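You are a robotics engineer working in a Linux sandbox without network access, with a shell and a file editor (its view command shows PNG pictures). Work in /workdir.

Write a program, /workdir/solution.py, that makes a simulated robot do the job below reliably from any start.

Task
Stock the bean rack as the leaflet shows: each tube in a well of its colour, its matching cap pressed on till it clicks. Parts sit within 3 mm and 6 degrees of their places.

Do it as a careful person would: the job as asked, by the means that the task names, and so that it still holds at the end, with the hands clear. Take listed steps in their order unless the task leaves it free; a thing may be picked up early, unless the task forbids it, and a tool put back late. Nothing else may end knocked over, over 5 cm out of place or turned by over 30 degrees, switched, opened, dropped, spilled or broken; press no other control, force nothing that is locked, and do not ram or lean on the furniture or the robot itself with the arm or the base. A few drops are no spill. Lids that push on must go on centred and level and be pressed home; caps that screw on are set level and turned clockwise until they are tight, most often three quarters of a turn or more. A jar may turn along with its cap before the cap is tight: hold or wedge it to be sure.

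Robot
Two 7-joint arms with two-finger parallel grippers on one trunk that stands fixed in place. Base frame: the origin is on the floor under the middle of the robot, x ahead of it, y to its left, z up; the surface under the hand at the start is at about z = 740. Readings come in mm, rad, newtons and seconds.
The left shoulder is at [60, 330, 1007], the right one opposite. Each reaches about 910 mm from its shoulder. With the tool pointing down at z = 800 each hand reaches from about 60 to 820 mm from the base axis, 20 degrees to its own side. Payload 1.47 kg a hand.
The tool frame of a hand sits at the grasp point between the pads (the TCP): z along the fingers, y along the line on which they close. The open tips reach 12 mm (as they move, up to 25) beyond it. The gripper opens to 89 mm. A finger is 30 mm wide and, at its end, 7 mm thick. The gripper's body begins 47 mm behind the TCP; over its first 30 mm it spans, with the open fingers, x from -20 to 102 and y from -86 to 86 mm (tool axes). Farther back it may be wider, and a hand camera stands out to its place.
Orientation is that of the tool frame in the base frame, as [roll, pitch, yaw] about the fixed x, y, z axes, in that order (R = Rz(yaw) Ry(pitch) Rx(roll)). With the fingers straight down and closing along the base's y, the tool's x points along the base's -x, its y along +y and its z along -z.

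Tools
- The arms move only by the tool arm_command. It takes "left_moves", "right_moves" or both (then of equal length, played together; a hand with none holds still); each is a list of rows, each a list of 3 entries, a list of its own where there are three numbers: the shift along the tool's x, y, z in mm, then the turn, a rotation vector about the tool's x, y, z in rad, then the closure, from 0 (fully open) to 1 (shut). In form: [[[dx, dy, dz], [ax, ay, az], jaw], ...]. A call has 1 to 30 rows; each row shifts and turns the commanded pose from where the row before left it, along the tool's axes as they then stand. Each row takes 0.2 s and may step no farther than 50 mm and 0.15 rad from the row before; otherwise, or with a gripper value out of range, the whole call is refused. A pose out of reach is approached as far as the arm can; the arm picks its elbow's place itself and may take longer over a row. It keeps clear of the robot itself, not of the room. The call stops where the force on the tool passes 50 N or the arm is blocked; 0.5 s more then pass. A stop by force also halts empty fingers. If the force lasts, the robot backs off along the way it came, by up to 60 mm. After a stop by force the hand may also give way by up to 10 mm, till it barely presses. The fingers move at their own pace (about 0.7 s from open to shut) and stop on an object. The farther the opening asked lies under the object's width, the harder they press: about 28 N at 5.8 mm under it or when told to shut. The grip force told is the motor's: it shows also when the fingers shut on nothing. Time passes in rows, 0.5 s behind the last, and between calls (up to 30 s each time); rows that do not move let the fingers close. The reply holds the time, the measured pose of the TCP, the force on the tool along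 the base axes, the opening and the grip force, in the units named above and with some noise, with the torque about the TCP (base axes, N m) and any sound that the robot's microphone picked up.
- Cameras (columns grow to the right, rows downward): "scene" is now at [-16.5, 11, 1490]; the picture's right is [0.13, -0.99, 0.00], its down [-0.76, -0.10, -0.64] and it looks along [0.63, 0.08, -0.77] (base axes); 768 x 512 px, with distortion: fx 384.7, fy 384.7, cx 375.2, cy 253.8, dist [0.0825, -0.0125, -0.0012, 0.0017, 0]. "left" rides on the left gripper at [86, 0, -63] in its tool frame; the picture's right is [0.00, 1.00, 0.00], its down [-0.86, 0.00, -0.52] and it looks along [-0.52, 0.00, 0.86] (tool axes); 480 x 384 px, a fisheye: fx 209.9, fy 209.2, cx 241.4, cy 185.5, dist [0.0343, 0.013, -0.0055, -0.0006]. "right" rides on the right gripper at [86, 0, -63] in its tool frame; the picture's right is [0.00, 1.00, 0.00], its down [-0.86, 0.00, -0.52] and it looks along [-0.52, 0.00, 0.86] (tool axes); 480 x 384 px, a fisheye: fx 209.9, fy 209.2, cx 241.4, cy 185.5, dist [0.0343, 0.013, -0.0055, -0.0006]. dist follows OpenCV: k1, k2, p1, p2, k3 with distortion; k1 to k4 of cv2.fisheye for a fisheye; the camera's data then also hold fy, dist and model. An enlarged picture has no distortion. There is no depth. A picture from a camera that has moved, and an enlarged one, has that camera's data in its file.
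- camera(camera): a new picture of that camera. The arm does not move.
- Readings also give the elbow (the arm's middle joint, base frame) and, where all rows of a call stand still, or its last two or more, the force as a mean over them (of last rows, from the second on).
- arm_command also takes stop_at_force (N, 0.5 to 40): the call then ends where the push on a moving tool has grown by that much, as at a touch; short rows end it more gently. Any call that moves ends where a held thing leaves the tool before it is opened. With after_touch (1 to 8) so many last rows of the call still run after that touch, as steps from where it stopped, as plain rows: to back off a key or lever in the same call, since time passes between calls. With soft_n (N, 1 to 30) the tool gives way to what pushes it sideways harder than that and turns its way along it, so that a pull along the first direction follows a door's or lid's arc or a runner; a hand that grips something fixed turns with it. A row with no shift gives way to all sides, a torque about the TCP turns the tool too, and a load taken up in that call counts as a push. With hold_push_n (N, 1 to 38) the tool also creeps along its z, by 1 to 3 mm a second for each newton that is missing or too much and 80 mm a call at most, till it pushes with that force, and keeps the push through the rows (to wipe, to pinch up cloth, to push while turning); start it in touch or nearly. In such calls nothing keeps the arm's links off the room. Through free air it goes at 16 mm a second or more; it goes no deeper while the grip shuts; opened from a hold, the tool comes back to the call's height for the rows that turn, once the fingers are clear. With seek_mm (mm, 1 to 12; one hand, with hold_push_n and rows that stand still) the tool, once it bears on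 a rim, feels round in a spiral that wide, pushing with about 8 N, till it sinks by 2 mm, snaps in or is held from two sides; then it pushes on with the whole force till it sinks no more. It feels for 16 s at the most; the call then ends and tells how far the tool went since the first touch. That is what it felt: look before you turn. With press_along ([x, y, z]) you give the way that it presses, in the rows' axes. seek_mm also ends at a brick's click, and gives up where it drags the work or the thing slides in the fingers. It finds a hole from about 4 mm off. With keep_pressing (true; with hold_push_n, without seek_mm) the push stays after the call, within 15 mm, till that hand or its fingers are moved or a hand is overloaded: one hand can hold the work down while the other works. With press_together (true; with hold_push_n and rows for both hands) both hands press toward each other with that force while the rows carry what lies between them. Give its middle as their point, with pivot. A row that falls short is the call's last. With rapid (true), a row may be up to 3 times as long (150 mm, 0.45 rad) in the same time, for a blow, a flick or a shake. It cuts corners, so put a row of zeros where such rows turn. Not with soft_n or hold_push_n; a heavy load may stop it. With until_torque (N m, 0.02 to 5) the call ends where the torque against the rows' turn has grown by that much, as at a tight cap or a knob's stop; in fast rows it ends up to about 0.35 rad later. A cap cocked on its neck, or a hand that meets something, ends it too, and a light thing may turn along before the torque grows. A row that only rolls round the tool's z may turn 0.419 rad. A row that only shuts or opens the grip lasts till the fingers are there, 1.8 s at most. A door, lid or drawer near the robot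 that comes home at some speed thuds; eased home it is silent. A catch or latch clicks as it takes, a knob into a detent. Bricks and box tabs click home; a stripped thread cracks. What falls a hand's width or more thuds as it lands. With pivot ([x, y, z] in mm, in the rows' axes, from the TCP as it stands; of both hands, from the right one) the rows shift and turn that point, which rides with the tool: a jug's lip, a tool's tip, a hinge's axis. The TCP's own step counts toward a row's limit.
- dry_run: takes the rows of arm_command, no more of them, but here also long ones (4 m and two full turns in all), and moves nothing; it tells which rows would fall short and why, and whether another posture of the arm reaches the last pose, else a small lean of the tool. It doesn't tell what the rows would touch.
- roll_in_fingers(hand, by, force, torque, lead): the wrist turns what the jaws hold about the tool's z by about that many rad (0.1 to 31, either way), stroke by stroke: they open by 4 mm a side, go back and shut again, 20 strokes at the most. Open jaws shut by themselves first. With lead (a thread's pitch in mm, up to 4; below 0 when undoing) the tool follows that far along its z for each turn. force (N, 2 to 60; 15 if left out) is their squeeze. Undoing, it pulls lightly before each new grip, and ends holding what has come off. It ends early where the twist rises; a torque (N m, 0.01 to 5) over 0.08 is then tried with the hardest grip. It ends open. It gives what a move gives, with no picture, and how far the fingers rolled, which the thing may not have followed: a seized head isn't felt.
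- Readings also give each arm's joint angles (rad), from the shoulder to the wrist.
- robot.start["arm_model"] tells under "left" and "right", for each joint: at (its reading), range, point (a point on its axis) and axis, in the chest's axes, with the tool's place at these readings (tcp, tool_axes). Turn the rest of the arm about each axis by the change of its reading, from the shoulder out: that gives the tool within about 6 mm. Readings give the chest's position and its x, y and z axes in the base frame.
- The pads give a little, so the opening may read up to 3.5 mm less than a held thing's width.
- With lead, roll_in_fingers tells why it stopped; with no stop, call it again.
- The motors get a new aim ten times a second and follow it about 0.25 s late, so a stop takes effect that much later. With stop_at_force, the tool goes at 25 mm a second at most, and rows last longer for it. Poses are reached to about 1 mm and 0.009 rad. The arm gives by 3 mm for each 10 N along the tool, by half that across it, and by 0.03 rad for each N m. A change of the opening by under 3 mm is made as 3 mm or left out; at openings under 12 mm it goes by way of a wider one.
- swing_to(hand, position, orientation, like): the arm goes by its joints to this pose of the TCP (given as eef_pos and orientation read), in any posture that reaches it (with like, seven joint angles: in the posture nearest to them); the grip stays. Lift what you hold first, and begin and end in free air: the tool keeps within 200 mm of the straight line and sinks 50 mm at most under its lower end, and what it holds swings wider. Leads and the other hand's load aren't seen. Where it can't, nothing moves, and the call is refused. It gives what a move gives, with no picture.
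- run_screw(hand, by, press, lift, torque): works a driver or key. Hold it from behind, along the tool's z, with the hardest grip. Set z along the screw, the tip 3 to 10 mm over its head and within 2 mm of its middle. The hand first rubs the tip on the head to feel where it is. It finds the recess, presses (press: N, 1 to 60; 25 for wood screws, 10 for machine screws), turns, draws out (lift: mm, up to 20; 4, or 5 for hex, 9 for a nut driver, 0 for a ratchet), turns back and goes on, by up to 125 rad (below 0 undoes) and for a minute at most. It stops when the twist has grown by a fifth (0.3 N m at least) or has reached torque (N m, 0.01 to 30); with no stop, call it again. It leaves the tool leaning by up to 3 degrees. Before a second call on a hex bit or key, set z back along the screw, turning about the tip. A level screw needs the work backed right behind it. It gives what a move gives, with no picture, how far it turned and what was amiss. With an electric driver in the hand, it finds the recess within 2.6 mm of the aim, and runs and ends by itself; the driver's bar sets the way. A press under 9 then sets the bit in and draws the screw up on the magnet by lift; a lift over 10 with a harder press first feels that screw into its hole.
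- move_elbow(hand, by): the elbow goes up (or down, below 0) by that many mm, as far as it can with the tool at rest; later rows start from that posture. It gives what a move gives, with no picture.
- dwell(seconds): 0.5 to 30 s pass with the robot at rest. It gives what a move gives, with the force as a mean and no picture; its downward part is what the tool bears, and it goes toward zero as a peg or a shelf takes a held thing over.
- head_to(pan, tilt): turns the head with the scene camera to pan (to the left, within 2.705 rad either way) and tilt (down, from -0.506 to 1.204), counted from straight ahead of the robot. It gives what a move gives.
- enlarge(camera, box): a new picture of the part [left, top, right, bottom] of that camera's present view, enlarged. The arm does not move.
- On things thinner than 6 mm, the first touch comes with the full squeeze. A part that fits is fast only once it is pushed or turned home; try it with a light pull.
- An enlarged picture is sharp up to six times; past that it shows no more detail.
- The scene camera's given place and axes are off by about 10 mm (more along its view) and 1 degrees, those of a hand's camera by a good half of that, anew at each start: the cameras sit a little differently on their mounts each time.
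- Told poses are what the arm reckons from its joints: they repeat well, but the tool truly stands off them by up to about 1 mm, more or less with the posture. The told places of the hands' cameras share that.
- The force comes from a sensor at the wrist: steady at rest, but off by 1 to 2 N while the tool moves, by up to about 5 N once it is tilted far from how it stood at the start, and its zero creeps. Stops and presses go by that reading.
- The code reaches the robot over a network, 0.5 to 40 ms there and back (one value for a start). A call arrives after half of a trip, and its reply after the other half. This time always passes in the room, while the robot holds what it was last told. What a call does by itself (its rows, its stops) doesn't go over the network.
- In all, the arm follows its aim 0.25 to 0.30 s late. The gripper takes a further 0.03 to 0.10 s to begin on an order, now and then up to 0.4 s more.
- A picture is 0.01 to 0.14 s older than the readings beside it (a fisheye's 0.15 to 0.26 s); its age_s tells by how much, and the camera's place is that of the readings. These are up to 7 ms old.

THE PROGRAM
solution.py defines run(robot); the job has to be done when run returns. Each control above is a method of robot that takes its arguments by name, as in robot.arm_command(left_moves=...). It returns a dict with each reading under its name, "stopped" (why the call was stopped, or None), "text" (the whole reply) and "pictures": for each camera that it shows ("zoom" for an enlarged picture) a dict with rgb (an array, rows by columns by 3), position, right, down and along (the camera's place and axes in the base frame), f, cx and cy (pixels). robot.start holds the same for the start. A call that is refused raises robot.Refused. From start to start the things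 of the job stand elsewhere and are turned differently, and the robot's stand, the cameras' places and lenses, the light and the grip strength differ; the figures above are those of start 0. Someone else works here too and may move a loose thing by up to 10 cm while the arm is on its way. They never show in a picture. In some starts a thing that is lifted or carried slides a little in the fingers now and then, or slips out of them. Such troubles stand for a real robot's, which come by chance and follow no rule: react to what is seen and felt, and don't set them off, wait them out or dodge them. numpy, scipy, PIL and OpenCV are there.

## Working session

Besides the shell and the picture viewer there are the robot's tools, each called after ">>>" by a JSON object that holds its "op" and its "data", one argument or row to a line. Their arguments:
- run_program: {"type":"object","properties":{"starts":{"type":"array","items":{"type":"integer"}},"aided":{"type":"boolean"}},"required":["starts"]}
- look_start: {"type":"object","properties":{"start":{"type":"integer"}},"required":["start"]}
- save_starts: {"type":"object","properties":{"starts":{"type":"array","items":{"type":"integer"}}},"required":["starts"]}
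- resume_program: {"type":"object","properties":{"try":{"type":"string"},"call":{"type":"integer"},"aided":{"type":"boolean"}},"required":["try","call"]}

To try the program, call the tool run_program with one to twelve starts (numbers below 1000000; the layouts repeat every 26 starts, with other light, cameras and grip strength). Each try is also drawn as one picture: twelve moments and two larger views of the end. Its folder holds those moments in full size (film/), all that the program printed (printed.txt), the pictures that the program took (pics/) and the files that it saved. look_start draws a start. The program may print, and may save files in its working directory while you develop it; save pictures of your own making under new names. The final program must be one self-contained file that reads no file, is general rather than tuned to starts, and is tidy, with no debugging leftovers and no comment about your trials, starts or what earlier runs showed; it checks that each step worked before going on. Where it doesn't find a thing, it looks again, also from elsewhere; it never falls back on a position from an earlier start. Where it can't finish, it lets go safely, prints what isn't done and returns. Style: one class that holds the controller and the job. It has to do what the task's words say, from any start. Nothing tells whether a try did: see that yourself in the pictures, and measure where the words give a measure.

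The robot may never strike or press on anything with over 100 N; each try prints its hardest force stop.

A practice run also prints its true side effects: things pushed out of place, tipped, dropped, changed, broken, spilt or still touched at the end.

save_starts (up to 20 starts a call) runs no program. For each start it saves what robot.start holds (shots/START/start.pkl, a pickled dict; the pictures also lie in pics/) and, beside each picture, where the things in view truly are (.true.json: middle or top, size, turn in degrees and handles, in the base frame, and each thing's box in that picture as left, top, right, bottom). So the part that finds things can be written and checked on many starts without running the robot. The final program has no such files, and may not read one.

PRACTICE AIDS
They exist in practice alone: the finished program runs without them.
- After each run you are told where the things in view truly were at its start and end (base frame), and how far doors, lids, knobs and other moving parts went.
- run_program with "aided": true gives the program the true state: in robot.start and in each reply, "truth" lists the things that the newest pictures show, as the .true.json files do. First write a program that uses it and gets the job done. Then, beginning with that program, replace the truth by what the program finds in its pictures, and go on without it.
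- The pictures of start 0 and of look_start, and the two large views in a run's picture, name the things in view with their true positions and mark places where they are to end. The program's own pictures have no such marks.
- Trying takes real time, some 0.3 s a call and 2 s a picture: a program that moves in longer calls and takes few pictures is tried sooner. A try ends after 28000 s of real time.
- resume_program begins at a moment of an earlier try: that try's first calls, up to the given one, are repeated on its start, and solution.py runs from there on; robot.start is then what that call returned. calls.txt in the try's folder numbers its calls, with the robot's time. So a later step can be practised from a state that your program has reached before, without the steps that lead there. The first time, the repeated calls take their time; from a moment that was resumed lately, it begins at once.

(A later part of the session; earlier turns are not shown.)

```bash
cd /workdir/dev && cat src/40_plan.py src/50_arm.py
```

```text
    # ------------------------------------------------------------------ room for the hand

    def leaflet_distance(self, points):
        """A lower bound of the distance to the leaflet and the stand behind it."""
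        corners, along, normal = self.leaflet.corners, self.leaflet.along, self.leaflet.normal
        normals = np.array([normal, along, -along, UP])
        return np.max(points @ normals.T - np.max(corners @ normals.T, axis=0), axis=-1)

    @staticmethod
    def cells(points):
        rows, columns = (np.clip(points[..., i] - MAP_ORIGIN[i] + 0.5, 0, MAP_SHAPE[i] - 1).astype(np.int32) for i in (0, 1))
        return rows * MAP_SHAPE[1] + columns

    def add_part(self, heights, part):
        rim = circle(170) @ frame_along(part.axis).T
        for start, end, radius in SHAPES[part.kind].solid:
            profile = [(height, radius) for height in np.arange(start, end, 0.7)]
            profile += list(product((start, end), np.arange(radius, 0, -0.7)))
            points = np.vstack([part.base + part.axis * height + rim * size for height, size in profile])
            np.maximum.at(heights.ravel(), self.cells(points), points[:, 2].astype(np.float32))

    def terrain(self, without=None):
        """The height of the top of everything over the table, once for each of the margins."""
        heights = np.full(MAP_SHAPE, TABLE_Z, np.float32)

        def slab(corners, z):
            cells = np.round(16 * (np.asarray(corners)[:, 1::-1] - MAP_ORIGIN[::-1])).astype(np.int32)
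            cv2.fillConvexPoly(heights, cv2.convexHull(cells), float(z), shift=4)

        for board in self.boards:
            slab(board, TABLE_Z + BOARD_HEIGHT)
        for collar in self.collars:
            slab(collar + circle(16)[:, :2] * COLLAR_RADIUS, TABLE_Z + BOARD_HEIGHT + COLLAR_HEIGHT)
        if self.leaflet:
            for near, z in ((-RACK_HALF[1], LOW_TIER), (0.0, HIGH_TIER)):
                slab(self.on_rack(list(product(RACK_HALF[0] * np.array([-1, 1]), (near, RACK_HALF[1]), [0]))), TABLE_Z + z)
            foot, top = self.leaflet.corners[:2], self.leaflet.corners[2:]
            for share in np.linspace(0, 1, 60):
                edge = foot + (top - foot) * share
                slab(np.vstack([edge, top - self.leaflet.normal * 200]), edge[:, 2].max() + 5)
            wall = max(top[:, 0].max() + 45, WORK_AREA[-1, 0])
            heights[int(wall - MAP_ORIGIN[0]):] = 2 * TABLE_Z
        for part in self.loose + self.stocked_parts():
            if part is not without:
                self.add_part(heights, part)
        maps = []
        for margin, growth in zip(MARGINS, np.diff([0, *MARGINS])):
            shape = cv2.MORPH_ELLIPSE if growth < 6 else cv2.MORPH_RECT
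            heights = cv2.dilate(heights, cv2.getStructuringElement(shape, (2 * growth + 1,) * 2))
            on_floor = (heights < TABLE_Z + BOARD_HEIGHT + 1) & (margin < MARGINS[-1])
            maps.append((heights + np.where(on_floor, np.float32(1.8), np.float32(margin + 0.8))).ravel())
        return maps

    @staticmethod
    def tip_length(opening):
        """How far the fingers reach beyond the TCP."""
        return np.sqrt(3025 - (opening / 2 - 9) ** 2) - 29.9

    def hand_points(self, opening, with_body=True):
        finger = np.vstack([box_points(FINGER_BOXES[:2], 7.0), box_points(FINGER_BOXES[2:], 12.0)])
        finger = finger + [0, opening / 2, self.tip_length(opening)]
        return np.vstack([finger, finger * [1, -1, 1]] + [box_points(BODY_BOXES, 24.0)] * with_body)

    def load_points(self, hand):
        """The hand and what it holds, in its tool frame."""
        points = self.hand_points(self.reading[hand + "_grip_width"])
        return np.vstack([points, self.hull_points(self.held[hand])]) if self.held[hand] else points

    @staticmethod
    def placed(points, positions, axes):
        return positions[:, None].astype(np.float32) + points.astype(np.float32) @ axes.transpose(0, 2, 1).astype(np.float32)

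    def lift_needed(self, terrain, points):
        """For each cloud of points, how far it has to rise to pass over everything near it."""
        return np.max(terrain[-1][self.cells(points)] - points[..., 2], axis=-1)

    # ------------------------------------------------------------------ reach

    def forward(self, hand, joints):
        """For rows of joint angles: the TCP, the tool's axes, and a point on and the direction of each joint."""
        model, count = self.robot.start["arm_model"][hand], len(joints)
        rotation = np.tile(np.transpose(self.robot.start["chest axes"]), (count, 1, 1))
        shift, points, axes = np.tile(self.robot.start["chest position"], (count, 1)), [], []
        for angles, at, point, axis in zip(joints.T, model["at"], np.array(model["point"]), unit(model["axis"])):
            points.append(shift + rotation @ point)
            axes.append(rotation @ axis)
            rotation = rotation @ turn(np.outer(angles - at, axis))
            shift = points[-1] - rotation @ point
        tool = rotation @ np.transpose(model["tool_axes"])
        return shift + rotation @ np.array(model["tcp"]), tool, np.stack(points, axis=1), np.stack(axes, axis=1)

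    def postures(self, hand, positions, axes):
        """Elbow-up joint angles for tool poses, and a cost of each: infinite where it is out of reach."""
        joints = np.tile([0.0, 0.2, 0.0, 1.6, 0.0, 1.3, 0.0], (len(positions), 1))
        shoulder = self.forward(hand, joints[:1])[2][0, 0]
        wrists = positions - 250 * axes[:, :, 2] - shoulder
        joints[:, 0] = -SIDE[hand] * np.arctan2(wrists[:, 1], wrists[:, 0])
        _, tool, _, spins = self.forward(hand, joints)
        twist = Rotation.from_matrix(tool.transpose(0, 2, 1) @ axes).as_quat(canonical=True)
        joints[:, 6] = 2 * np.arctan2(twist[:, 2], twist[:, 3]) * np.sum(spins[:, 6] * tool[:, :, 2], axis=1)
        for _ in range(9):
            tcp, tool, points, spins = self.forward(hand, joints)
            error = np.hstack([(positions - tcp) / 300, Rotation.from_matrix(axes @ tool.transpose(0, 2, 1)).as_rotvec()])
            jacobian = np.concatenate([np.cross(spins, tcp[:, None] - points) / 300, spins], axis=2)
            jacobian[:, 2] = 0
            step = np.linalg.solve(jacobian @ jacobian.transpose(0, 2, 1) + 1e-3 * np.eye(7), jacobian @ error[..., None])
            joints += step[..., 0] / np.maximum(np.abs(step).max(axis=1) / 0.7, 1)
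        joints[:, 6] = (joints[:, 6] + np.pi) % (2 * np.pi) - np.pi
        low, high = np.transpose(self.robot.start["arm_model"][hand]["range"])
        room = np.minimum(joints - low, high - joints).min(axis=1)
        stretch = np.linalg.norm(points[:, 5] - shoulder, axis=1)
        crossing = np.maximum(-SIDE[hand] * (wrists[:, 1] + shoulder[1]) - 40, 0)
        costs = (np.maximum(stretch - 590, 0) / 40) ** 2 + (crossing / 110) ** 2 + 2 * np.maximum(0.7 - room, 0)
        costs += 0.25 * joints[:, 4] ** 2 + 0.04 * joints[:, 6] ** 2
        fine = (np.abs(error).max(axis=1) < 0.01) & (room > 0.2) & (stretch < FULL_STRETCH) & (crossing < 240)
        return joints, np.where(fine & (joints[:, 5] > 0.15) & (np.abs(joints[:, 4]) < 1.7), costs, np.inf)

    # ------------------------------------------------------------------ grasps

    def grasps(self, part):
        """Ways to hold a part, as its pose in the tool frame, each with its width and a cost."""
        grasps = []
        for low, high, radius in SHAPES[part.kind].grips:
            tip, hand = self.tip_length(2 * radius), self.hand_points(2 * radius + 2)
            for lean, depth, height in product(LEANS, (-3, 2.5, 6, 13), np.linspace(low, high, 5 + (high - low > 50) * 2)):
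                axis = np.array([np.sin(lean), 0, -np.cos(lean)])
                grasp = self.posed(part, UP * (tip - depth) - axis * height, axis)
                line = grasp.base + np.outer(np.linspace(low, high, 30), axis)
                inset = np.minimum(16 - np.abs(line[:, 0]), np.minimum(tip - line[:, 2], line[:, 2] - tip + 39))
                contact = np.mean(inset > 1.5) * (high - low) / min(high - low, 28)
                if contact > 0.45 and self.distance_to(grasp, hand).min() > 0.3 and self.hull_points(grasp)[:, 2].min() > -40:
                    grasp.width = 2 * radius
                    grasp.cost = 4 * (1 - min(contact, 1)) + 0.3 * max(6 - inset.max(), 0)
                    grasp.cost += 0.4 * (part.kind == "tube" and np.hypot(*(self.mark_middle(grasp)[::2] - [0, 5])) < 28)
                    grasps.append(grasp)
        return grasps

    def hand_poses(self, grasps, part, terrain):
        """The tool's poses that hold a part with each grasp, spun about its axis, and what their room costs."""
        spins = frame_along(part.axis) @ turn(np.outer(np.arange(24) * np.pi / 12, UP))
        held_axes = np.array([grasp.axis for grasp in grasps])
        across = unit(np.cross([0, 1, 0], held_axes))
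        frames = np.stack([across, np.cross(held_axes, across), held_axes], axis=-1)
        axes = spins[None] @ frames.transpose(0, 2, 1)[:, None]
        positions = part.base - np.einsum("gsij,gj->gsi", axes, np.array([grasp.base for grasp in grasps]))
        tilts = angle_between(axes[..., 2], -UP)
        own = np.zeros(MAP_SHAPE, np.float32)
        self.add_part(own, part)
        poses = Record(positions=positions, axes=axes, grades=np.zeros(tilts.shape, int), lifts=np.zeros(tilts.shape))
        part_lift = self.lift_needed(terrain, self.hull_points(part))
        widths = np.array([grasp.width for grasp in grasps])
        for width in np.unique(widths):
            upright = (tilts < STEEPEST_TILT) & (widths == width)[:, None]
            points = self.placed(self.hand_points(width + FINGER_PLAY), positions[upright], axes[upright])
            cells, shut = self.cells(points), self.placed(self.hand_points(width, False), positions[upright], axes[upright])
            passes = np.all(points[..., 2] > own.ravel()[cells], axis=1) & np.all(shut[..., 2] > terrain[0][self.cells(shut)], axis=1)
            poses.grades[upright] = passes * sum(np.all(points[..., 2] > heights[cells], axis=1) for heights in terrain[:-1])
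            poses.lifts[upright] = np.maximum(self.lift_needed(terrain, points), max(part_lift, 35)) + 4
        poses.costs = MARGIN_COSTS[poses.grades] + 2.5 * tilts ** 2
        return poses

    def reach_costs(self, hand, poses, wanted):
        """The costs of poses with the arm's share, for the wanted grasps: down at the part and lifted."""
        costs = np.full(poses.costs.shape, np.inf)
        chosen = np.isfinite(poses.costs) & wanted[:, None]
        if chosen.any():
            lifted = poses.positions[chosen] + np.outer(poses.lifts[chosen], UP)
            reach = self.postures(hand, np.vstack([poses.positions[chosen], lifted]), np.vstack([poses.axes[chosen]] * 2))[1]
            noise = self.random.random(chosen.sum()) * 0.4 * min(self.setbacks, 5)
            costs[chosen] = poses.costs[chosen] + reach.reshape(2, -1).mean(axis=0) + noise
        return costs

    def mark_in_sight(self, grasp):
        """Whether the hand's own camera can measure a part that is held like this."""
        sight = CAMERA_AT - self.mark_middle(grasp)
        return grasp.kind in ("cap", "funnel") or np.sin(angle_between(sight, grasp.axis)) > 0.36

    def plan_transfer(self, part, goal, terrain):
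        """The cheapest hand, grasp and pose to take a part with so that it can be put at the goal, or None."""
        grasps = self.grasps(part)
        take, put = self.hand_poses(grasps, part, terrain), self.hand_poses(grasps, goal, terrain)
        own_costs = np.array([grasp.cost + 1.5 * (not self.mark_in_sight(grasp)) for grasp in grasps])
        rough = own_costs + take.costs.min(axis=1) + put.costs.min(axis=1)
        leans = np.array([grasp.axis for grasp in grasps]).round(3)
        alike = np.all(leans[:, None] == leans[None], axis=2)
        wanted = np.isfinite(rough) & (np.sum(alike & (rough[None] < rough[:, None]), axis=1) < 3)
        plans = []
        for hand in SIDE:
            costs = self.reach_costs(hand, take, wanted)
            costs += (own_costs + self.reach_costs(hand, put, np.isfinite(costs).any(axis=1)).min(axis=1))[:, None]
            best = np.unravel_index(np.argmin(costs), costs.shape)
            plans.append(Record(hand=hand, cost=costs[best], grasp=grasps[best[0]], position=take.positions[best],
                                axes=take.axes[best], lift=take.lifts[best], grade=take.grades[best], part=part, goal=goal))
        plan = min(plans, key=lambda plan: plan.cost)
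        return plan if np.isfinite(plan.cost) else None

    def plan_putting(self, hand, goal):
        """The best pose to put the held part at the goal with, or to let it go just short of it; or None."""
        terrain = self.terrain()
        for short in (0, 2, 5, 9):
            poses = self.hand_poses([self.held[hand]], self.posed(goal, goal.base + UP * short, goal.axis), terrain)
            costs = self.reach_costs(hand, poses, np.array([True]))[0]
            best = 0, np.argmin(costs)
            if np.isfinite(costs.min()):
                return Record(position=poses.positions[best], axes=poses.axes[best], lift=poses.lifts[best], short=short)
        return None

    def plan_press(self, cap):
        """The best hand and pose that hold the shut fingers' tips just over the middle of a cap."""
        touches = []
        for lean in LEANS[np.abs(LEANS) < 0.9]:
            axis = np.array([0, np.sin(lean), -np.cos(lean)])
            edge = np.array([0, -FINGER_BOXES[0][3] * np.sign(lean), self.tip_length(0)])
            touches.append(self.posed(cap, edge - axis * (SHAPES["cap"].height + PRESS_GAP), axis))
            touches[-1].width = 0.0
        poses, plans = self.hand_poses(touches, cap, self.terrain()), []
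        for hand in SIDE:
            costs = self.reach_costs(hand, poses, np.full(len(touches), True)) + 0.5 * (hand in self.parked)
            best = np.unravel_index(np.argmin(costs), costs.shape)
            plans.append(Record(hand=hand, cost=costs[best], position=poses.positions[best], axes=poses.axes[best],
                                lift=poses.lifts[best]))
        plan = min(plans, key=lambda plan: plan.cost)
        if np.isinf(plan.cost):
            raise RuntimeError(f"no room to press the {self.name(cap)}")
        return plan

    def seat(self, kind, well):
        """The pose in which a part is stocked."""
        base = WELLS[well] - UP * WELL_DEPTH
        if kind == "cap":
            base = self.stocked["tube", well].base + UP * (SHAPES["tube"].height - CAP_OVERLAP)
        return Record(kind=kind, colour=self.rack.colours.get(well), base=self.on_rack(base), axis=UP)

    def table_spots(self, part):
        """Poses for a part on the bare table, where both hands reach it: standing, or else lying."""
        cells = np.argwhere(self.bare_table[::5, ::5] > 40) * 5
        spots = np.column_stack([self.from_plan(cells[:, ::-1]), np.full(len(cells), TABLE_Z)])
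        room = self.bare_table[tuple(cells.T)]
        room = np.minimum(room, np.max(np.abs((spots - self.rack.origin) @ self.rack.axes)[:, :2] - RACK_HALF, axis=1))
        for other in self.loose:
            if other is not part:
                room = np.minimum(room, self.distance_to(other, spots + UP * 15))
        costs = np.linalg.norm(spots[:, :2] - [430, 0], axis=1) + 5 * np.maximum(85 - room, 0)
        standing, lying = [], []
        for _ in range(2):
            spot = spots[np.argmin(costs)]
            costs += 300 * (np.linalg.norm(spots - spot, axis=1) < 120)
            standing.append(self.posed(part, spot, UP))
            for axis in np.array([[-1.0, 0, 0], [0, 1, 0], [0, -1, 0]]):
                base = spot - axis * SHAPES[part.kind].height / 2
                lying.append(self.posed(part, base + UP * (TABLE_Z - self.lowest_z(part.kind, base, axis)), axis))
        return standing + lying

    def plan_move(self, part, seat):
        """Take a part straight to its seat if that is easy, else to the table, to be taken anew from there."""
        terrain = self.terrain(without=part)
        direct = seat and part.axis[2] > 0.99 and self.plan_transfer(part, seat, terrain)
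        spots = self.table_spots(part)
        if direct and (direct.cost < 5 or np.linalg.norm(part.base - spots[0].base) < 60):
            return direct
        for spot in spots:
            if staged := self.plan_transfer(part, spot, terrain):
                return direct if direct and direct.cost < staged.cost + 3.5 else staged
        return direct or None

    # ------------------------------------------------------------------ moving

    def command(self, hand, rows, **options):
        """Play rows on one arm. Returns why they were cut short, or None."""
        self.parked.discard(hand)
        for first in range(0, len(rows), 30):
            reply = self.call("arm_command", **{hand + "_moves": rows[first:first + 30]}, **options)
            self.check_hold(hand)
            if reply["stopped"]:
                return reply["stopped"]
        return None

    def check_hold(self, hand):
        part = self.held[hand]
        if part and self.reading[hand + "_grip_width"] < 9:
            self.held[hand] = None
            raise RuntimeError(f"the {self.name(part)} slipped out of the fingers")

    def open_to(self, hand, opening):
        self.jaw[hand] = float(np.clip(1 - opening / FULL_OPENING, 0, 1))
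        self.command(hand, [[[0, 0, 0], [0, 0, 0], self.jaw[hand]]])

    def glide(self, hand, shift, axes=None, step=45.0, **options):
        """Shift the tool along a straight line, turning it to the axes if any are given."""
        frame = self.pose(hand)[1]
        spin = np.zeros(3) if axes is None else Rotation.from_matrix(frame.T @ axes).as_rotvec()
        count = int(max(np.linalg.norm(shift) / step, np.linalg.norm(spin) / 0.14)) + 1
        shifts = shift @ frame @ turn(np.outer(np.arange(count) / count, spin)) / count
        return self.command(hand, [[row.tolist(), (spin / count).tolist(), self.jaw[hand]] for row in shifts], **options)

    def steer(self, hand, target, axes, point=np.zeros(3), tolerance=0.5, **options):
        """Bring a point of the tool frame to the target. Returns why that was cut short, or None."""
        for attempt in range(5):
            position, frame = self.pose(hand)
            turning = Rotation.from_matrix(frame.T @ axes).magnitude() > 0.012
            shift = target - position - (axes if turning else frame) @ point
            if not turning and np.linalg.norm(shift * [1, 1, 0.5]) < tolerance:
                break
            if stopped := self.glide(hand, shift * (0.8 if attempt else 1), axes if turning else None, **options):
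                return stopped
        return None

    def overhead(self, hand, position, axes):
        """A tool position raised to cruising height, or as far towards that as the arm reaches."""
        lowest = position[2] + np.min(self.load_points(hand) @ axes[2])
        positions = position + np.outer(np.linspace(max(CRUISING_Z - lowest, 0), 0, 8), UP)
        reachable = np.isfinite(self.postures(hand, positions, np.tile(axes, (8, 1, 1)))[1])
        return positions[np.argmax(reachable)] if reachable.any() else position

    def rise(self, hand):
        """Lift the hand straight up, clear of everything near it."""
        position, axes = self.pose(hand)
        lift = max(self.lift_needed(self.terrain(), position + self.load_points(hand) @ axes.T), 0)
        target = self.overhead(hand, position + UP * min(lift, 200), axes)
        if target[2] > position[2] + 6:
            self.steer(hand, target, axes, tolerance=3, step=15)

    def swing(self, hand, position, axes):
        """Swing through free air to a pose, by way of a higher one where something is in the way."""
        self.rise(hand)
        terrain, load = self.terrain(), self.load_points(hand)
        start = np.array(self.reading[hand + "_joint angles"])
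        end = self.postures(hand, position[None], axes[None])[0][0]
        for detour in np.linspace(0, 1, 80):
            via = (start + end) / 2 + detour * (UP_AND_IN + 0.25 * self.random.normal(size=7))
            path = np.vstack([np.linspace(start, via, 14), np.linspace(via, end, 14)])
            lifts = self.lift_needed(terrain, self.placed(load, *self.forward(hand, path)[:2]))
            if lifts.max() <= max(8, lifts[0], lifts[-1]):
                break
        else:
            raise RuntimeError("no free way for the arm")
        stops = [(*(pose[0] for pose in self.forward(hand, via[None])[:2]), via)] * bool(detour) + [(position, axes, end)]
        self.parked.discard(hand)
        for stop, frame, joints in stops:
            reply = self.call("swing_to", hand=hand, position=stop.tolist(), like=joints.tolist(),
                              orientation=Rotation.from_matrix(frame).as_euler("xyz").tolist())
            self.check_hold(hand)
            if reply["stopped"]:
                raise RuntimeError(reply["stopped"])

    def park(self, hand):
        if hand not in self.parked:
            self.swing(hand, PARKING * [1, SIDE[hand], 1], turn(UP * 0.6 * SIDE[hand]) @ FINGERS_DOWN)
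            self.parked.add(hand)

    def travel(self, hand, position, axes):
        """Go to a pose, or to cruising height over it, with the other hand out of the way."""
        self.park("left" if hand == "right" else "right")
        self.swing(hand, self.overhead(hand, position, axes), axes)

    def hidden(self, terrain, target, eyes):
        """For each eye, whether something stands between it and the target."""
        rays = target + unit(eyes - target)[:, None] * np.arange(30, 170, 5.0)[:, None]
        return np.any(rays[..., 2] < terrain[2][self.cells(rays)], axis=1)

    def look_from(self, hand, target, offset, yaw, radius, part=None):
        """A view of the target's surroundings, from a free place near this offset and yaw of the hand."""
        terrain, count = self.terrain(without=part), 200
        noise = self.random.normal(size=(count, 4)) * np.linspace(0, 1, count)[:, None]
        elsewhere = turn(UP * self.random.normal() * 0.2 * min(self.setbacks, 3))
        eyes = target + np.linalg.norm(offset) * unit(elsewhere @ unit(offset) + 0.35 * noise[:, :3])
        axes = turn(np.outer(yaw + 0.6 * noise[:, 3], UP)) @ FINGERS_DOWN
        axes = shortest_turn(axes @ CLEAR_SIGHT, target - eyes) @ axes
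        positions = eyes - axes @ CAMERA_AT
        points = self.placed(self.load_points(hand), positions, axes)
        costs = self.postures(hand, positions, axes)[1] + 2 * np.sum(noise ** 2, axis=1)
        costs += 8 * self.hidden(terrain, target, eyes) * (part is not None)
        costs[(self.lift_needed(terrain, points) > -10) | (points[..., 2].min(axis=1) < CRUISING_Z)] = np.inf
        if np.isinf(costs.min()):
            raise RuntimeError("no place to look from")
        self.travel(hand, positions[np.argmin(costs)], axes[np.argmin(costs)])
        return self.look(hand, np.vstack([target + circle(16) * radius, target + UP * 70]), (2, 2))

    def bearing(self, hand, point):
        """The direction from a hand's shoulder to a point, as an angle."""
        return np.arctan2(point[1] - SHOULDER[1] * SIDE[hand], point[0] - SHOULDER[0])
```

```bash
cd /workdir/dev && cat src/60_job.py
```

```text
    # ------------------------------------------------------------------ looking around

    def get_ready(self):
        """Find the rack and the leaflet, and calibrate all three cameras on the rack's rings."""
        for hand in SIDE:
            self.park(hand)
        self.call("head_to", pan=0.1 * self.random.normal() * min(self.setbacks, 1), tilt=HEAD_TILT)
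        self.lenses["scene"] = self.call("camera", camera="scene")["pictures"]["scene"]
        self.find_rack(self.look("scene", WORK_AREA, (3, 2)))
        backdrop = self.look("scene", LEAFLET_AREA)
        self.find_leaflet(backdrop)
        middle = self.rack.origin + UP * LOW_TIER
        views = [self.look("scene", middle + circle(16) * 170)]
        for hand, side in SIDE.items():
            for x, y, z, yaw in CALIBRATION_VIEWS:
                views.append(self.look_from(hand, middle, [x, y * side, z], self.bearing(hand, middle) + yaw * side, 135))
        self.calibrate(views)
        self.find_leaflet(backdrop)

    def survey(self):
        """Look over the whole table, each half with the scene camera and twice with its hand's."""
        for hand in SIDE:
            self.park(hand)
        overview = self.look("scene", WORK_AREA, (3, 2))
        try:
            self.follow_rack(overview)
        except RuntimeError:
            self.find_rack(overview)
        self.map_bare_table(self.look("scene", WORK_AREA * [0.6, 1, 1]))
        halves = {hand: [] for hand in SIDE}
        for hand, side in SIDE.items():
            middle = self.rack.origin + [20, 290 * side, 30]
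            for offset in np.array(SURVEY_VIEWS) * [1, side, 1]:
                halves[hand].append(self.look_from(hand, middle, offset, 0.7 * self.bearing(hand, middle + offset), 300))
        self.map_boards([overview, *halves["left"], *halves["right"]])
        for views in halves.values():
            self.find_parts([overview, *views])
        self.seek_missing(overview)

    def missing_seat(self):
        """The seat of a part that is neither stocked, held nor known to lie about, or None."""
        known = [self.name(part) for part in filter(None, [*self.loose, *self.stocked.values(), *self.held.values()])]
        for kind, well in SEATS:
            seat = Record(kind=kind, colour=self.rack.colours.get(well))
            if self.name(seat) not in known:
                return seat
            known.remove(self.name(seat))
        return None

    def seek_missing(self, overview):
        """Look closely where the overview shows the look of a missing part, and then round the rack."""
        visited = []
        while (seat := self.missing_seat()) and len(visited) < 4:
            look = seat.colour or {"mister": "amber", "funnel": "grey"}[seat.kind]
            explained = self.covered(overview, [self.hull_points(part, 3) for part in self.loose])
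            spots = self.at_height(overview, self.blobs(overview, (self.free_cue(overview, look) > 0) & ~explained), TABLE_Z + 20)
            behind = self.on_rack(self.random.permutation(circle(6)) * (RACK_HALF[0], RACK_HALF[1] + 40, 0) + UP * 20)
            spot = next(spot for spot in [*spots, *behind, self.rack.origin + self.random.normal(size=3) * [90, 250, 0]]
                        if self.over_table(spot) and all(np.linalg.norm(spot - other) > 70 for other in visited))
            visited.append(spot)
            self.find_parts([overview, *self.look_closely("left" if spot[1] > 0 else "right", spot)])

    def look_closely(self, hand, target, part=None):
        """Two near views of a place, from either side of the way to the hand's shoulder."""
        yaw = self.bearing(hand, target)
        return [self.look_from(hand, target, turn(UP * (yaw + side)) @ [-150, 0, 235], yaw, 125, part) for side in (-1, 1)]

    def inspect(self, hand, part):
        """Measure a loose part and its neighbours from near by."""
        place = self.mark_middle(part)
        self.find_parts(self.look_closely(hand, place, part))
        for other in self.loose:
            if self.name(other) == self.name(part) and np.linalg.norm(self.mark_middle(other) - place) < 25:
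                return other
        raise RuntimeError(f"the {self.name(part)} is no longer where it was")

    def measure_held(self, hand, view):
        """Measure how the part sits in the fingers. Returns whether it has slid."""
        (position, axes), expected = self.pose(hand), self.held_part(hand)
        part = self.measure(expected, [view], [2, 0.6, 2, 0.004, 0.012, 0.004], (3, 2, 1), axes)
        slid = False
        if part.shares[0] < 0.55 or np.linalg.norm(part.base - expected.base) > 2.5:
            views = [view, self.look("scene", self.hull_points(expected, 40))]
            pads, guesses = position + 10 * axes[:, 2], []
            for angle, sag in product(np.radians([0, -15, 15, -35, 35]), (0, 10)):
                twist = turn(axes[:, 1] * angle)
                guess = self.posed(expected, pads + twist @ (expected.base - pads) - UP * sag, twist @ expected.axis)
                guesses.append(self.measure(guess, views, [8, 0.6, 8, 0.004, 0.2, 0.004], (9, 6, 4, 2, 1.5), axes))
            best = max(guesses, key=lambda guess: guess.shares @ [1, 0.5])
            if slid := best.shares[0] > max(part.shares[0] - 0.05, 0.5):
                part = best
        if part.shares[0] > 0.4:
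            width = self.held[hand].width
            self.held[hand] = self.within(part, position, axes)
            self.held[hand].width = width
        return slid

    def seen_at(self, seat, views):
        """The part as the views show it upright in its seat, or None if it is not there."""
        part = self.measure(seat, views, [2, 2, 1, 0.004, 0.004, 0.004], (4, 3, 2, 1.5))
        return part if part.shares.max() > 0.4 and np.linalg.norm(part.base - seat.base) < 4 else None

    # ------------------------------------------------------------------ handling

    def choose(self, seat):
        """Plan the next move towards filling a seat: of a part that belongs there, or of one that blocks it."""
        parts = [part for part in self.loose if self.name(part) == self.name(seat)]
        if not parts:
            raise RuntimeError(f"no {self.name(seat)} in view")
        parts.sort(key=lambda part: part.base[0] - 300 * part.axis[2] + 150 * self.setbacks * self.random.random())
        gaps = [min(self.distance_to(other, self.hull_points(part)).min() for part in parts) for other in self.loose]
        blockers = [self.loose[index] for index in np.argsort(gaps)[len(parts):] if gaps[index] < 70]
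        for part, goal in [(part, seat) for part in parts] + [(part, None) for part in blockers]:
            if plan := self.plan_move(part, goal):
                if plan := self.plan_move(self.inspect(plan.hand, part), goal):
                    return plan
                break
        raise RuntimeError(f"no room to take a {self.name(seat)}")

    def take(self, plan):
        hand, part = plan.hand, plan.part
        self.travel(hand, plan.position + UP * plan.lift, plan.axes)
        self.open_to(hand, plan.grasp.width + FINGER_PLAY)
        view = self.look(hand, self.hull_points(part, 15))
        seen = self.measure(part, [view], [1.5, 1.5, 0.3, 0.002, 0.002, 0.01], (4, 3, 2, 1.5))
        if seen.shares[0] < 0.3:
            if not self.hidden(self.terrain(without=part), self.mark_middle(part), self.eye(view)[None])[0]:
                raise RuntimeError(f"the {self.name(part)} is no longer where it was")
            seen = part
        position = plan.position + self.mark_middle(seen) - self.mark_middle(part)
        self.steer(hand, position + UP * (plan.lift - 15), plan.axes, tolerance=1)
        if self.steer(hand, position, plan.axes, tolerance=0.8, step=3, stop_at_force=4):
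            if self.pose(hand)[0][2] > position[2] + 2.5:
                raise RuntimeError(f"the fingers met something on their way to the {self.name(part)}")
            self.glide(hand, UP * 1.2)
        self.open_to(hand, 0)
        if abs(self.reading[hand + "_grip_width"] - plan.grasp.width) > 3.5:
            self.open_to(hand, plan.grasp.width + FINGER_PLAY)
            raise RuntimeError(f"the fingers did not close on the {self.name(part)}")
        held = self.within(seen, *self.pose(hand))
        self.held[hand] = self.posed(held, held.base * [1, 0, 1], held.axis * [1, 0, 1])
        self.held[hand].width = plan.grasp.width
        self.loose = [other for other in self.loose if other is not part]
        self.rise(hand)

    def carry(self, hand, goal):
        """Bring the held part over its goal, allowing for any slide in the fingers. Returns how to put it."""
        for _ in range(3):
            put = self.plan_putting(hand, goal)
            if not put:
                break
            self.travel(hand, put.position + UP * put.lift, put.axes)
            if not self.measure_held(hand, self.look(hand, self.hull_points(self.held_part(hand), 12))):
                return put
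        raise RuntimeError(f"the {self.name(goal)} cannot be put down as it is held")

    def let_go(self, hand):
        opening = self.reading[hand + "_grip_width"] + FINGER_PLAY
        self.held[hand] = None
        self.open_to(hand, opening)

    def set_down(self, hand, goal):
        axes = self.carry(hand, goal).axes
        point = self.held[hand].base
        touched = (self.steer(hand, goal.base + UP * 14, axes, point, tolerance=2, step=5, stop_at_force=4)
                   or self.glide(hand, -UP * 36, step=1.5, stop_at_force=3))
        if not touched or self.held_part(hand).base[2] > goal.base[2] + 25:
            raise RuntimeError("the table is not where it should be under the part")
        self.let_go(hand)
        self.loose.append(goal)
        goal.support = 0.5
        self.rise(hand)

    def aim(self, hand, kind, well):
        """The seat as the hand's camera sees it, in the same view as the part that is held over it."""
        held = self.held_part(hand)
        view = self.look(hand, np.vstack([self.hull_points(held, 5), self.on_rack(WELLS[well] + circle(12) * 85)]), (2, 2))
        if self.measure_held(hand, view):
            raise RuntimeError(f"the {self.name(held)} slid in the fingers")
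        height = self.follow_rack(view)
        seat = self.seat(kind, well)
        seat.base[2] += height
        if kind == "cap":
            tube = Record(kind="tube", colour=seat.colour, base=seat.base - UP * (SHAPES["tube"].height - CAP_OVERLAP), axis=UP)
            seat.base += self.measure(tube, [view], [0.7, 0.7, 0.2, 1e-4, 1e-4, 1e-4], (2, 1.5, 1)).base - tube.base
        return seat

    def feel_in(self, hand, seat, put):
        """Tap the held part lightly at the likeliest places of the opening till it goes in."""
        depth = CAP_OVERLAP if seat.kind == "cap" else WELL_DEPTH
        offsets = np.array([[x, y, 0] for x, y in product(np.arange(-4, 4.1, 0.25), repeat=2)])

        def chance(places):
            return 0.95 / (1 + np.exp((np.linalg.norm(offsets[:, :2] - places[..., None, :2], axis=-1) - 0.85) / 0.15))

        belief, chances, drift = (1 + np.sum(offsets ** 2, axis=1) / 3) ** -2.5, chance(offsets), np.zeros(3)
        for _ in range(10):
            above = seat.base + offsets[np.argmax(chances @ belief)] + UP * (depth + 3.5)
            self.steer(hand, above - drift, put.axes, self.held[hand].base, tolerance=0.35, step=3)
            start = self.held_part(hand).base
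            self.glide(hand, -UP * 9, step=0.7, stop_at_force=2.5)
            reached = self.held_part(hand).base
            if reached[2] < seat.base[2] + depth - 3.5:
                self.glide(hand, UP * (seat.base[2] + put.short - 1 - reached[2]), step=1.5, stop_at_force=4)
                return True
            belief = belief * (1 - chance(reached - seat.base))
            drift = 0.5 * drift + 0.5 * (reached - start) * [1, 1, 0]
            self.glide(hand, UP * 4)
        return False

    def put_in(self, hand, kind, well):
        """Put the held part in its seat and see that it sits there."""
        put = self.carry(hand, self.seat(kind, well))
        self.follow_rack(self.look(hand, self.on_rack(WELLS[well] + circle(12) * 130)))
        for _ in range(3):
            above = self.seat(kind, well).base + UP * (WELL_DEPTH + 18)
            if self.steer(hand, above, put.axes, self.held[hand].base, tolerance=1, step=5, stop_at_force=4):
                raise RuntimeError(f"something is in the way of well {well}")
            seat = self.aim(hand, kind, well)
            if self.feel_in(hand, seat, put):
                break
        else:
            raise RuntimeError(f"the {self.name(seat)} does not go in")
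        self.let_go(hand)
        self.stocked[kind, well] = self.within(self.seat(kind, well), self.rack.origin, self.rack.axes)
        self.rise(hand)
        self.confirm(hand, kind, well)

    def confirm(self, hand, kind, well):
        """See that a part sits in its seat, from where the hand is or else from two other places."""
        seat = self.seat(kind, well)
        views = [self.look(hand, np.vstack([self.hull_points(seat, 10), self.on_rack(WELLS[well] + circle(12) * 85)]), (2, 2))]
        self.follow_rack(views[0])
        part = self.seen_at(self.seat(kind, well), views)
        part = part or self.seen_at(self.seat(kind, well), self.look_closely(hand, self.mark_middle(seat)))
        if not part:
            del self.stocked[kind, well]
            raise RuntimeError(f"the {self.name(seat)} is not in its seat")
        self.stocked[kind, well].base[:2] = self.within(part, self.rack.origin, self.rack.axes).base[:2]

    def press(self, well):
        """Press a cap home with the shut fingers' tips, harder and harder till it clicks."""
        cap = self.seat("cap", well)
        plan = self.plan_press(cap)
        hand = plan.hand
        self.travel(hand, plan.position + UP * plan.lift, plan.axes)
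        self.open_to(hand, 0)
        seen = self.seen_at(cap, [self.look(hand, self.hull_points(cap, 15))])
        if not seen:
            raise RuntimeError(f"the {self.name(cap)} is not on its tube")
        position = plan.position + (seen.base - cap.base) * [1, 1, 0]
        self.steer(hand, position, plan.axes, step=15)
        at_rest = self.call("dwell", seconds=0.5)[hand + "_ft_force"][2]
        self.glide(hand, -UP * (PRESS_GAP + 3), step=1.5)
        shifts = []
        for _ in range(20):
            push = self.reading[hand + "_ft_force"][2] - at_rest
            if self.clicks or push > HARDEST_PRESS - 1.5:
                break
            shifts.append((position - self.pose(hand)[0]) * [0.9, 0.9, 0] - UP * min(3.5, 0.3 * (HARDEST_PRESS - push)))
            if self.glide(hand, shifts[-1]):
                break
        self.glide(hand, UP * 2 - sum(shifts, np.zeros(3)), step=6)
        self.rise(hand)
        if not self.clicks:
            raise RuntimeError(f"the {self.name(cap)} did not click")
        self.clicked.add(well)

    # ------------------------------------------------------------------ the job

    def done(self, kind, well):
        return (kind, well) in self.stocked and (kind != "cap" or well in self.clicked)

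    def stock(self, kind, well):
        for hand in SIDE:
            if held := self.held[hand]:
                spots = [spot for spot in self.table_spots(held) if self.plan_putting(hand, spot)]
                if not spots:
                    raise RuntimeError(f"no place to put the {self.name(held)} down")
                self.set_down(hand, spots[0])
        for _ in range(5):
            if (kind, well) in self.stocked:
                break
            seat = self.seat(kind, well)
            plan = self.choose(seat)
            self.take(plan)
            self.clicks = 0
            if plan.goal is seat:
                self.put_in(plan.hand, kind, well)
            else:
                self.set_down(plan.hand, plan.goal)
        if kind == "cap" and (kind, well) in self.stocked:
            self.press(well)
        if not self.done(kind, well):
            raise RuntimeError(f"no way to bring a {kind} to well {well}")

    def persist(self, action, *arguments):
        """Try an action till it works, looking over the table anew after each setback."""
        for self.setbacks in range(TRIES):
            try:
                if self.setbacks and self.bare_table is not None:
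                    self.survey()
                action(*arguments)
                return True
            except (RuntimeError, self.robot.Refused) as trouble:
                print("Setback:", trouble)
        return False

    def run(self):
        if self.persist(self.get_ready) and self.persist(self.survey):
            for kind, well in SEATS:
                if kind != "cap" or self.done("tube", well):
                    self.persist(self.stock, kind, well)
        for hand in SIDE:
            self.park(hand)
        undone = [f"{kind} at well {well}" for kind, well in SEATS if not self.done(kind, well)]
        print("Not done: " + ", ".join(undone) if undone else "The rack is stocked.")


def run(robot):
    BeanRackStocker(robot).run()
```

```bash
cd /workdir/dev && cat debug.py build.py ed.py dump.py off.py t11.py; ls; ls ../runs; df -h /workdir | tail -1; free -m
```

```text
# ======================================================================== development only
import sys, time, pickle, traceback, os, resource
np.set_printoptions(precision=2, suppress=True, linewidth=170)
TRUE_KIND = {'bean tube': 'tube', 'tube cap': 'cap', 'bean mister': 'mister', 'dosing funnel': 'funnel'}
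Base = BeanRackStocker


class Dev(Base):
    n = 0
    truth = []
    recent = []

    def log(self, *a):
        print('%4d %6.1f' % (self.n, self.reading['t']), *a)

    def call(self, control, **arguments):
        r = Base.call(self, control, **arguments)
        self.n += 1
        if r.get('truth') and r.get('pictures'):
            self.truth = r['truth']
        extra = [l for l in r['text'].split('\n') if l.startswith('heard')]
        if extra or (r['stopped'] and 'as much as was asked' not in r['stopped']):
            self.log('   !', control, r['stopped'], extra)
        return r

    def brief(self, p):
        s = '%s %s t%.1f' % (self.name(p), p.base.round(1), np.degrees(angle_between(p.axis, UP)))
        if hasattr(p, 'shares'):
            s += ' sh%s' % p.shares
        c = p.base + p.axis * SHAPES[p.kind].height / 2
        ts = [t for t in self.truth if TRUE_KIND.get(t['name']) == p.kind and np.linalg.norm(c - t['centre']) < 20]
        if ts:
            s += ' err%s tt%s' % ((c - ts[0]['centre']).round(1), ts[0]['tilt'])
        return s

    def look(self, *a, **k):
        v = Base.look(self, *a, **k)
        v.n = self.n
        self.recent = self.recent[-3:] + [Record(camera=v.camera, told=v.told, f=v.f, centre=v.centre, n=v.n, maps={},
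                                                 rgb=np.nan_to_num(v.rgb * 0.7).clip(0, 255).astype(np.uint8))]
        return v

    def dump(self, tag, last=1):
        state = {k: getattr(self, k) for k in 'rack leaflet boards collars loose mount held stocked clicked gains jaw parked setbacks'.split()}
        state['reading'] = {k: v for k, v in self.reading.items() if k not in ('pictures', 'arm_model')}
        if tag in ('survey', 'fail'):
            state['bare_table'] = self.bare_table
        views = [dict(v.__dict__, rgb=cv2.imencode('.png', v.rgb)[1]) for v in self.recent[len(self.recent) - last:]]
        pickle.dump((state, views), open('s%04d_%s.pkl' % (self.n, tag), 'wb'))

    def calibrate(self, views):
        Base.calibrate(self, views)
        self.log('calibrated', self.rack.origin, np.degrees(np.arctan2(self.rack.axes[1, 0], self.rack.axes[0, 0])).round(1),
                 {c: m * [1, 1, 1, 1e3, 1e3, 1e3] for c, m in self.mount.items()})

    def survey(self):
        Base.survey(self)
        self.log('survey', len(self.loose), '+', len(self.stocked), 'boards', len(self.boards), len(self.collars), 'cpu %.0f' % time.process_time())
        if not self.stocked:
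            for p in self.loose:
                print('      ', self.brief(p))
        self.dump('survey', 4)

    def stock(self, kind, well):
        self.log('=====', kind, well, 'try', self.setbacks, 'cpu %.0f' % time.process_time())
        try:
            Base.stock(self, kind, well)
        except (RuntimeError, self.robot.Refused) as e:
            self.log('FAIL', kind, well, e)
            self.dump('fail', 4)
            raise

    def inspect(self, hand, part):
        self.dump('preinspect', 0)
        p = Base.inspect(self, hand, part)
        self.dump('inspect', 2)
        self.log('inspect', hand, self.brief(p), 'moved', (p.base - part.base).round(1), len(self.loose))
        return p

    def take(self, plan):
        g = plan.grasp
        self.log('take', plan.hand, 'cost %.1f lean %.0f tilt %.0f grade %d lift %.0f' % (plan.cost, np.degrees(np.arctan2(g.axis[0], -g.axis[2])),
                 np.degrees(angle_between(plan.axes[:, 2], -UP)), plan.grade, plan.lift), 'base', g.base.round(1), '->', plan.goal.base.round(), plan.goal.axis)
        Base.take(self, plan)
        self.log('   held', self.held[plan.hand].base, 'w', self.reading[plan.hand + '_grip_width'])

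    def measure(self, part, views, slack, reaches, slack_axes=np.eye(3)):
        p = Base.measure(self, part, views, slack, reaches, slack_axes)
        who = sys._getframe(1).f_code.co_name
        if who in ('take', 'aim', 'seen_at', 'measure_held') and slack[0] < 5:
            R = self.pose(views[0].camera)[1] if views[0].camera in SIDE else np.eye(3)
            self.log('   ', who, self.brief(p), 'dtool', (p.base - part.base) @ R, 'dang %.1f' % np.degrees(angle_between(p.axis, part.axis)))
            if who in ('take', 'seen_at'):
                self.dump(who, len(views))
        return p

    def measure_held(self, hand, view):
        self.dump('held')
        before = self.held_part(hand)
        slid = Base.measure_held(self, hand, view)
        if slid:
            self.dump('slid', 2)
            self.log('    SLID from', self.brief(before), 'to', self.brief(self.held_part(hand)))
        return slid

    def fit(self, *a, **k):
        self.last_fit = Base.fit(self, *a, **k)
        return self.last_fit

    def follow_rack(self, view):
        o, self.last_fit = self.rack.origin, None
        h = Base.follow_rack(self, view)
        self.log('    rack', view.camera, (self.rack.origin - o)[:2], 'h %.2f' % h, self.last_fit and self.last_fit[2])
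        return h

    def feel_in(self, hand, seat, put):
        self.seat_now = seat
        return Base.feel_in(self, hand, seat, put)

    def glide(self, hand, shift, axes=None, step=45.0, **options):
        who = sys._getframe(1).f_code.co_name
        before = self.held[hand] and self.held_part(hand).base
        r = Base.glide(self, hand, shift, axes, step, **options)
        if who == 'feel_in' and options:
            R = self.pose(hand)[1]
            d = self.held_part(hand).base - self.seat_now.base
            x = unit(R[:, 0] * [1, 1, 0])
            self.log('    tap', self.seat_now.kind, 'from', (before - self.seat_now.base)[:2], 'at', d, 'tool', np.array([d @ x, d @ np.cross(x, UP)]), bool(r),
                     self.reading[hand + '_ft_force'], self.reading[hand + '_ft_torque'])
        if who in ('press', 'set_down'):
            self.log('    ' + who, self.pose(hand)[0], self.reading[hand + '_ft_force'], bool(r))
        return r


def run(robot):
    sys.stdout = open('out.txt', 'w', buffering=1)
    job = Dev(robot)
    try:
        job.run()
    except Exception:
        traceback.print_exc(file=sys.stdout)
        job.dump('fail', 4)
    job.log('END cpu %.0f rss %d' % (time.process_time(), resource.getrusage(resource.RUSAGE_SELF).ru_maxrss / 1024))
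import glob,sys
s=''.join(open(f).read() for f in sorted(glob.glob('/workdir/dev/src/*.py')))
if 'final' not in sys.argv: s+=open('/workdir/dev/debug.py').read()
for a in sys.argv[1:]:
    if a.endswith('.py'): s+='\n\n'+open(a).read()
compile(s,'solution','exec'); open('/workdir/solution.py','w').write(s); print(len(s.split('\n')),'lines')
import glob
def sub(a,b):
    fs=[f for f in glob.glob('/workdir/dev/src/*.py') if a in open(f).read()]
    assert len(fs)==1 and open(fs[0]).read().count(a)==1,(fs,a)
    s=open(fs[0]).read(); open(fs[0],'w').write(s.replace(a,b))
def method(name,text):
    """replace a whole method (with its decorator kept) by text"""
    import re
    fs=[f for f in glob.glob('/workdir/dev/src/*.py') if f'    def {name}(' in open(f).read()]
    assert len(fs)==1,(name,fs); s=open(fs[0]).read(); a=re.search(r'^    def %s\('%name,s,re.M).start()
    m=re.search(r'\n\n+(    def |    @|    # ---|def )',s[a:]); b=a+m.start()+1 if m else len(s)
    open(fs[0],'w').write(s[:a]+text.strip('\n')+'\n'+s[b:])
from off import *
import os
def load(path):
    """job with the dumped state, and its views"""
    s=int(os.path.dirname(path).split('start')[-1])
    st=s if os.path.exists(f'/workdir/shots/{s}/start.pkl') else s%26
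    J=job(st if os.path.exists(f'/workdir/shots/{st}/start.pkl') else 0)
    state,views=pickle.load(open(path,'rb'))
    J.__dict__.update(state)
    if J.bare_table is None:
        fs=[f for f in sorted(glob.glob(os.path.dirname(path)+'/s*_survey.pkl')) if f<=path]
        if fs: J.bare_table=pickle.load(open(fs[-1],'rb'))[0]['bare_table']
    V=[]
    for v in views:
        rgb=cv2.imdecode(v['rgb'],1).astype(np.float32)/0.7
        rgb[(rgb==0).all(axis=2)&(cv2.erode((rgb.sum(axis=2)==0).astype(np.uint8),np.ones((3,3)))>0)]=np.nan
        V.append(Record(**dict(v,rgb=rgb,maps={})))
    return J,V
def files(run,tag): return sorted(glob.glob(f'/workdir/runs/{run}/s*_{tag}.pkl'))
def crop(J,v,im,pts,size=420):
    p=J.project(v,pts); lo=np.maximum(p.min(0),0).astype(int); hi=np.maximum(p.max(0),lo+10).astype(int)
    c=im[lo[1]:hi[1],lo[0]:hi[0]]
    if min(c.shape[:2])<4: return np.zeros((size,size,3),np.uint8)
    k=size/max(c.shape[:2]); return cv2.resize(c,None,fx=k,fy=k,interpolation=cv2.INTER_AREA if k<1 else cv2.INTER_CUBIC)
import sys, glob, pickle, json, time; sys.path.insert(0,'/workdir/dev')
src=''.join(open(f).read() for f in sorted(glob.glob('/workdir/dev/src/*.py')))
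exec(compile(src,'src','exec'))
open('/tmp/src.py','w').write(src)
np.set_printoptions(precision=2,suppress=True,linewidth=170)
from mont import mont
def job(start):
    r=Record(start=pickle.load(open(f'/workdir/shots/{start}/start.pkl','rb')),Refused=ValueError)
    return BeanRackStocker(r)
def truth(start):
    seen={}
    for c in ['scene','left','right']:
        for t in json.load(open(f'/workdir/shots/{start}/pics/000_{c}.true.json'))['things']: seen[(t['name'],tuple(t['centre']))]=t
    return list(seen.values())
def undist(p):
    K=np.array([[p['f'],0,p['cx']],[0,p['fy'],p['cy']],[0,0,1]])
    return dict(p,rgb=cv2.undistort(p['rgb'],K,p['dist']))
def show(v): return np.clip(np.nan_to_num(v.rgb),0,255).astype(np.uint8).copy()
DOT=0
def draw(J,v,im,part,col=(0,255,255)):
    for u in J.project(v,np.vstack([q[0] for q in J.outline(part,part.base,part.axis,J.eye(v))]))[::2]:
        if np.abs(u).max()<5000: cv2.circle(im,(int(round(u[0])),int(round(u[1]))),DOT,col,-1)
    a,b=J.project(v,np.array([part.base,part.base+part.axis*SHAPES[part.kind].height])).clip(-5000,5000).round().astype(int)
    cv2.line(im,tuple(a),tuple(b),col,1); cv2.circle(im,tuple(b),2,col,-1)
# re-detect from scratch in stored views and compare with the logged result
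from dump import *
import re
def old(path):
    J,V=load(path)
    for v in V: v.rgb=cv2.GaussianBlur(v.rgb,(0,0),0.6)
    return J,V
if __name__=='__main__':
  kinds=sys.argv[1].split(',')
  jobs=[(f,slice(-2,None)) for f in files('01[123]_start*','inspect')]+[(files(r,'survey')[0],slice(2,4)) for r in ['012_start0','012_start7','012_start11','013_start3','013_start30','013_start9','011_start4']]+[(files('013_start9','fail')[0],slice(2,4))]
  for f,sl in jobs:
    st=pickle.load(open(f,'rb'))[0]; n=int(f.split('/s')[-1][:4])
    if 'inspect' in f:
        l=[l for l in open(os.path.dirname(f)+'/out.txt') if l.startswith('%4d '%n) and ' inspect ' in l][0]
        if not any(k in l for k in kinds): continue
    J,V=old(f); V=V[sl]; was=[p for p in J.loose if all(J.shows(v,J.mark_middle(p)) for v in V)]; J.loose=[]
    t=time.time(); J.find_parts(V); t=time.time()-t
    for p in J.loose:
        w=[q for q in was if J.name(q)==J.name(p) and np.linalg.norm(J.mark_middle(q)-J.mark_middle(p))<15]
        d=np.linalg.norm(w[0].base-p.base) if w else 99
        if p.kind in kinds and p.kind in('mister','funnel') or d>2.5: print(f[14:-4],J.name(p),p.base.round(1),'t%.0f'%np.degrees(angle_between(p.axis,UP)),p.shares,round(p.score),'d %.1f'%d,'%.1fs'%t)
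    for q in was:
        if not any(J.name(q)==J.name(p) and np.linalg.norm(J.mark_middle(q)-J.mark_middle(p))<15 for p in J.loose): print(f[14:-4],'LOST',J.name(q),q.base.round())
base.py
build.py
cal.py
collect.py
collect2.py
collect3.py
collect4.py
debug.py
dump.py
ed.py
exp1.py
exp_base.py
geo.py
gripview.py
help.py
maps_test.py
mon.sh
mont.py
o1.py
o2.py
off.py
prof.py
src
src_v12
t1.py
t10.py
t11.py
t2.py
t3.py
t4.py
t5.py
t6.py
t7.py
t8.py
t9.py
v1.py
v10.py
v2.py
v3.py
v4.py
v5.py
v6.py
v7.py
v8.py
v9.py
002_start1
003_start0
004_start0
005_start0
005_start6
006_start0
006_start6
007_start0
007_start10
007_start12
007_start3
007_start4
007_start6
007_start7
007_start8
008_start6
009_start0
010_start0
010_start26
011_start0
011_start4
011_start7
012_start0
012_start1
012_start10
012_start11
012_start2
012_start3
012_start30
012_start5
012_start6
012_start7
012_start8
012_start9
013_start3
013_start30
013_start9
/dev/vda        252G  3.0G   79G   4% /
               total        used        free      shared  buff/cache   available
Mem:            3984         324        3316          13         565        3659
Swap:              0           0           0
```

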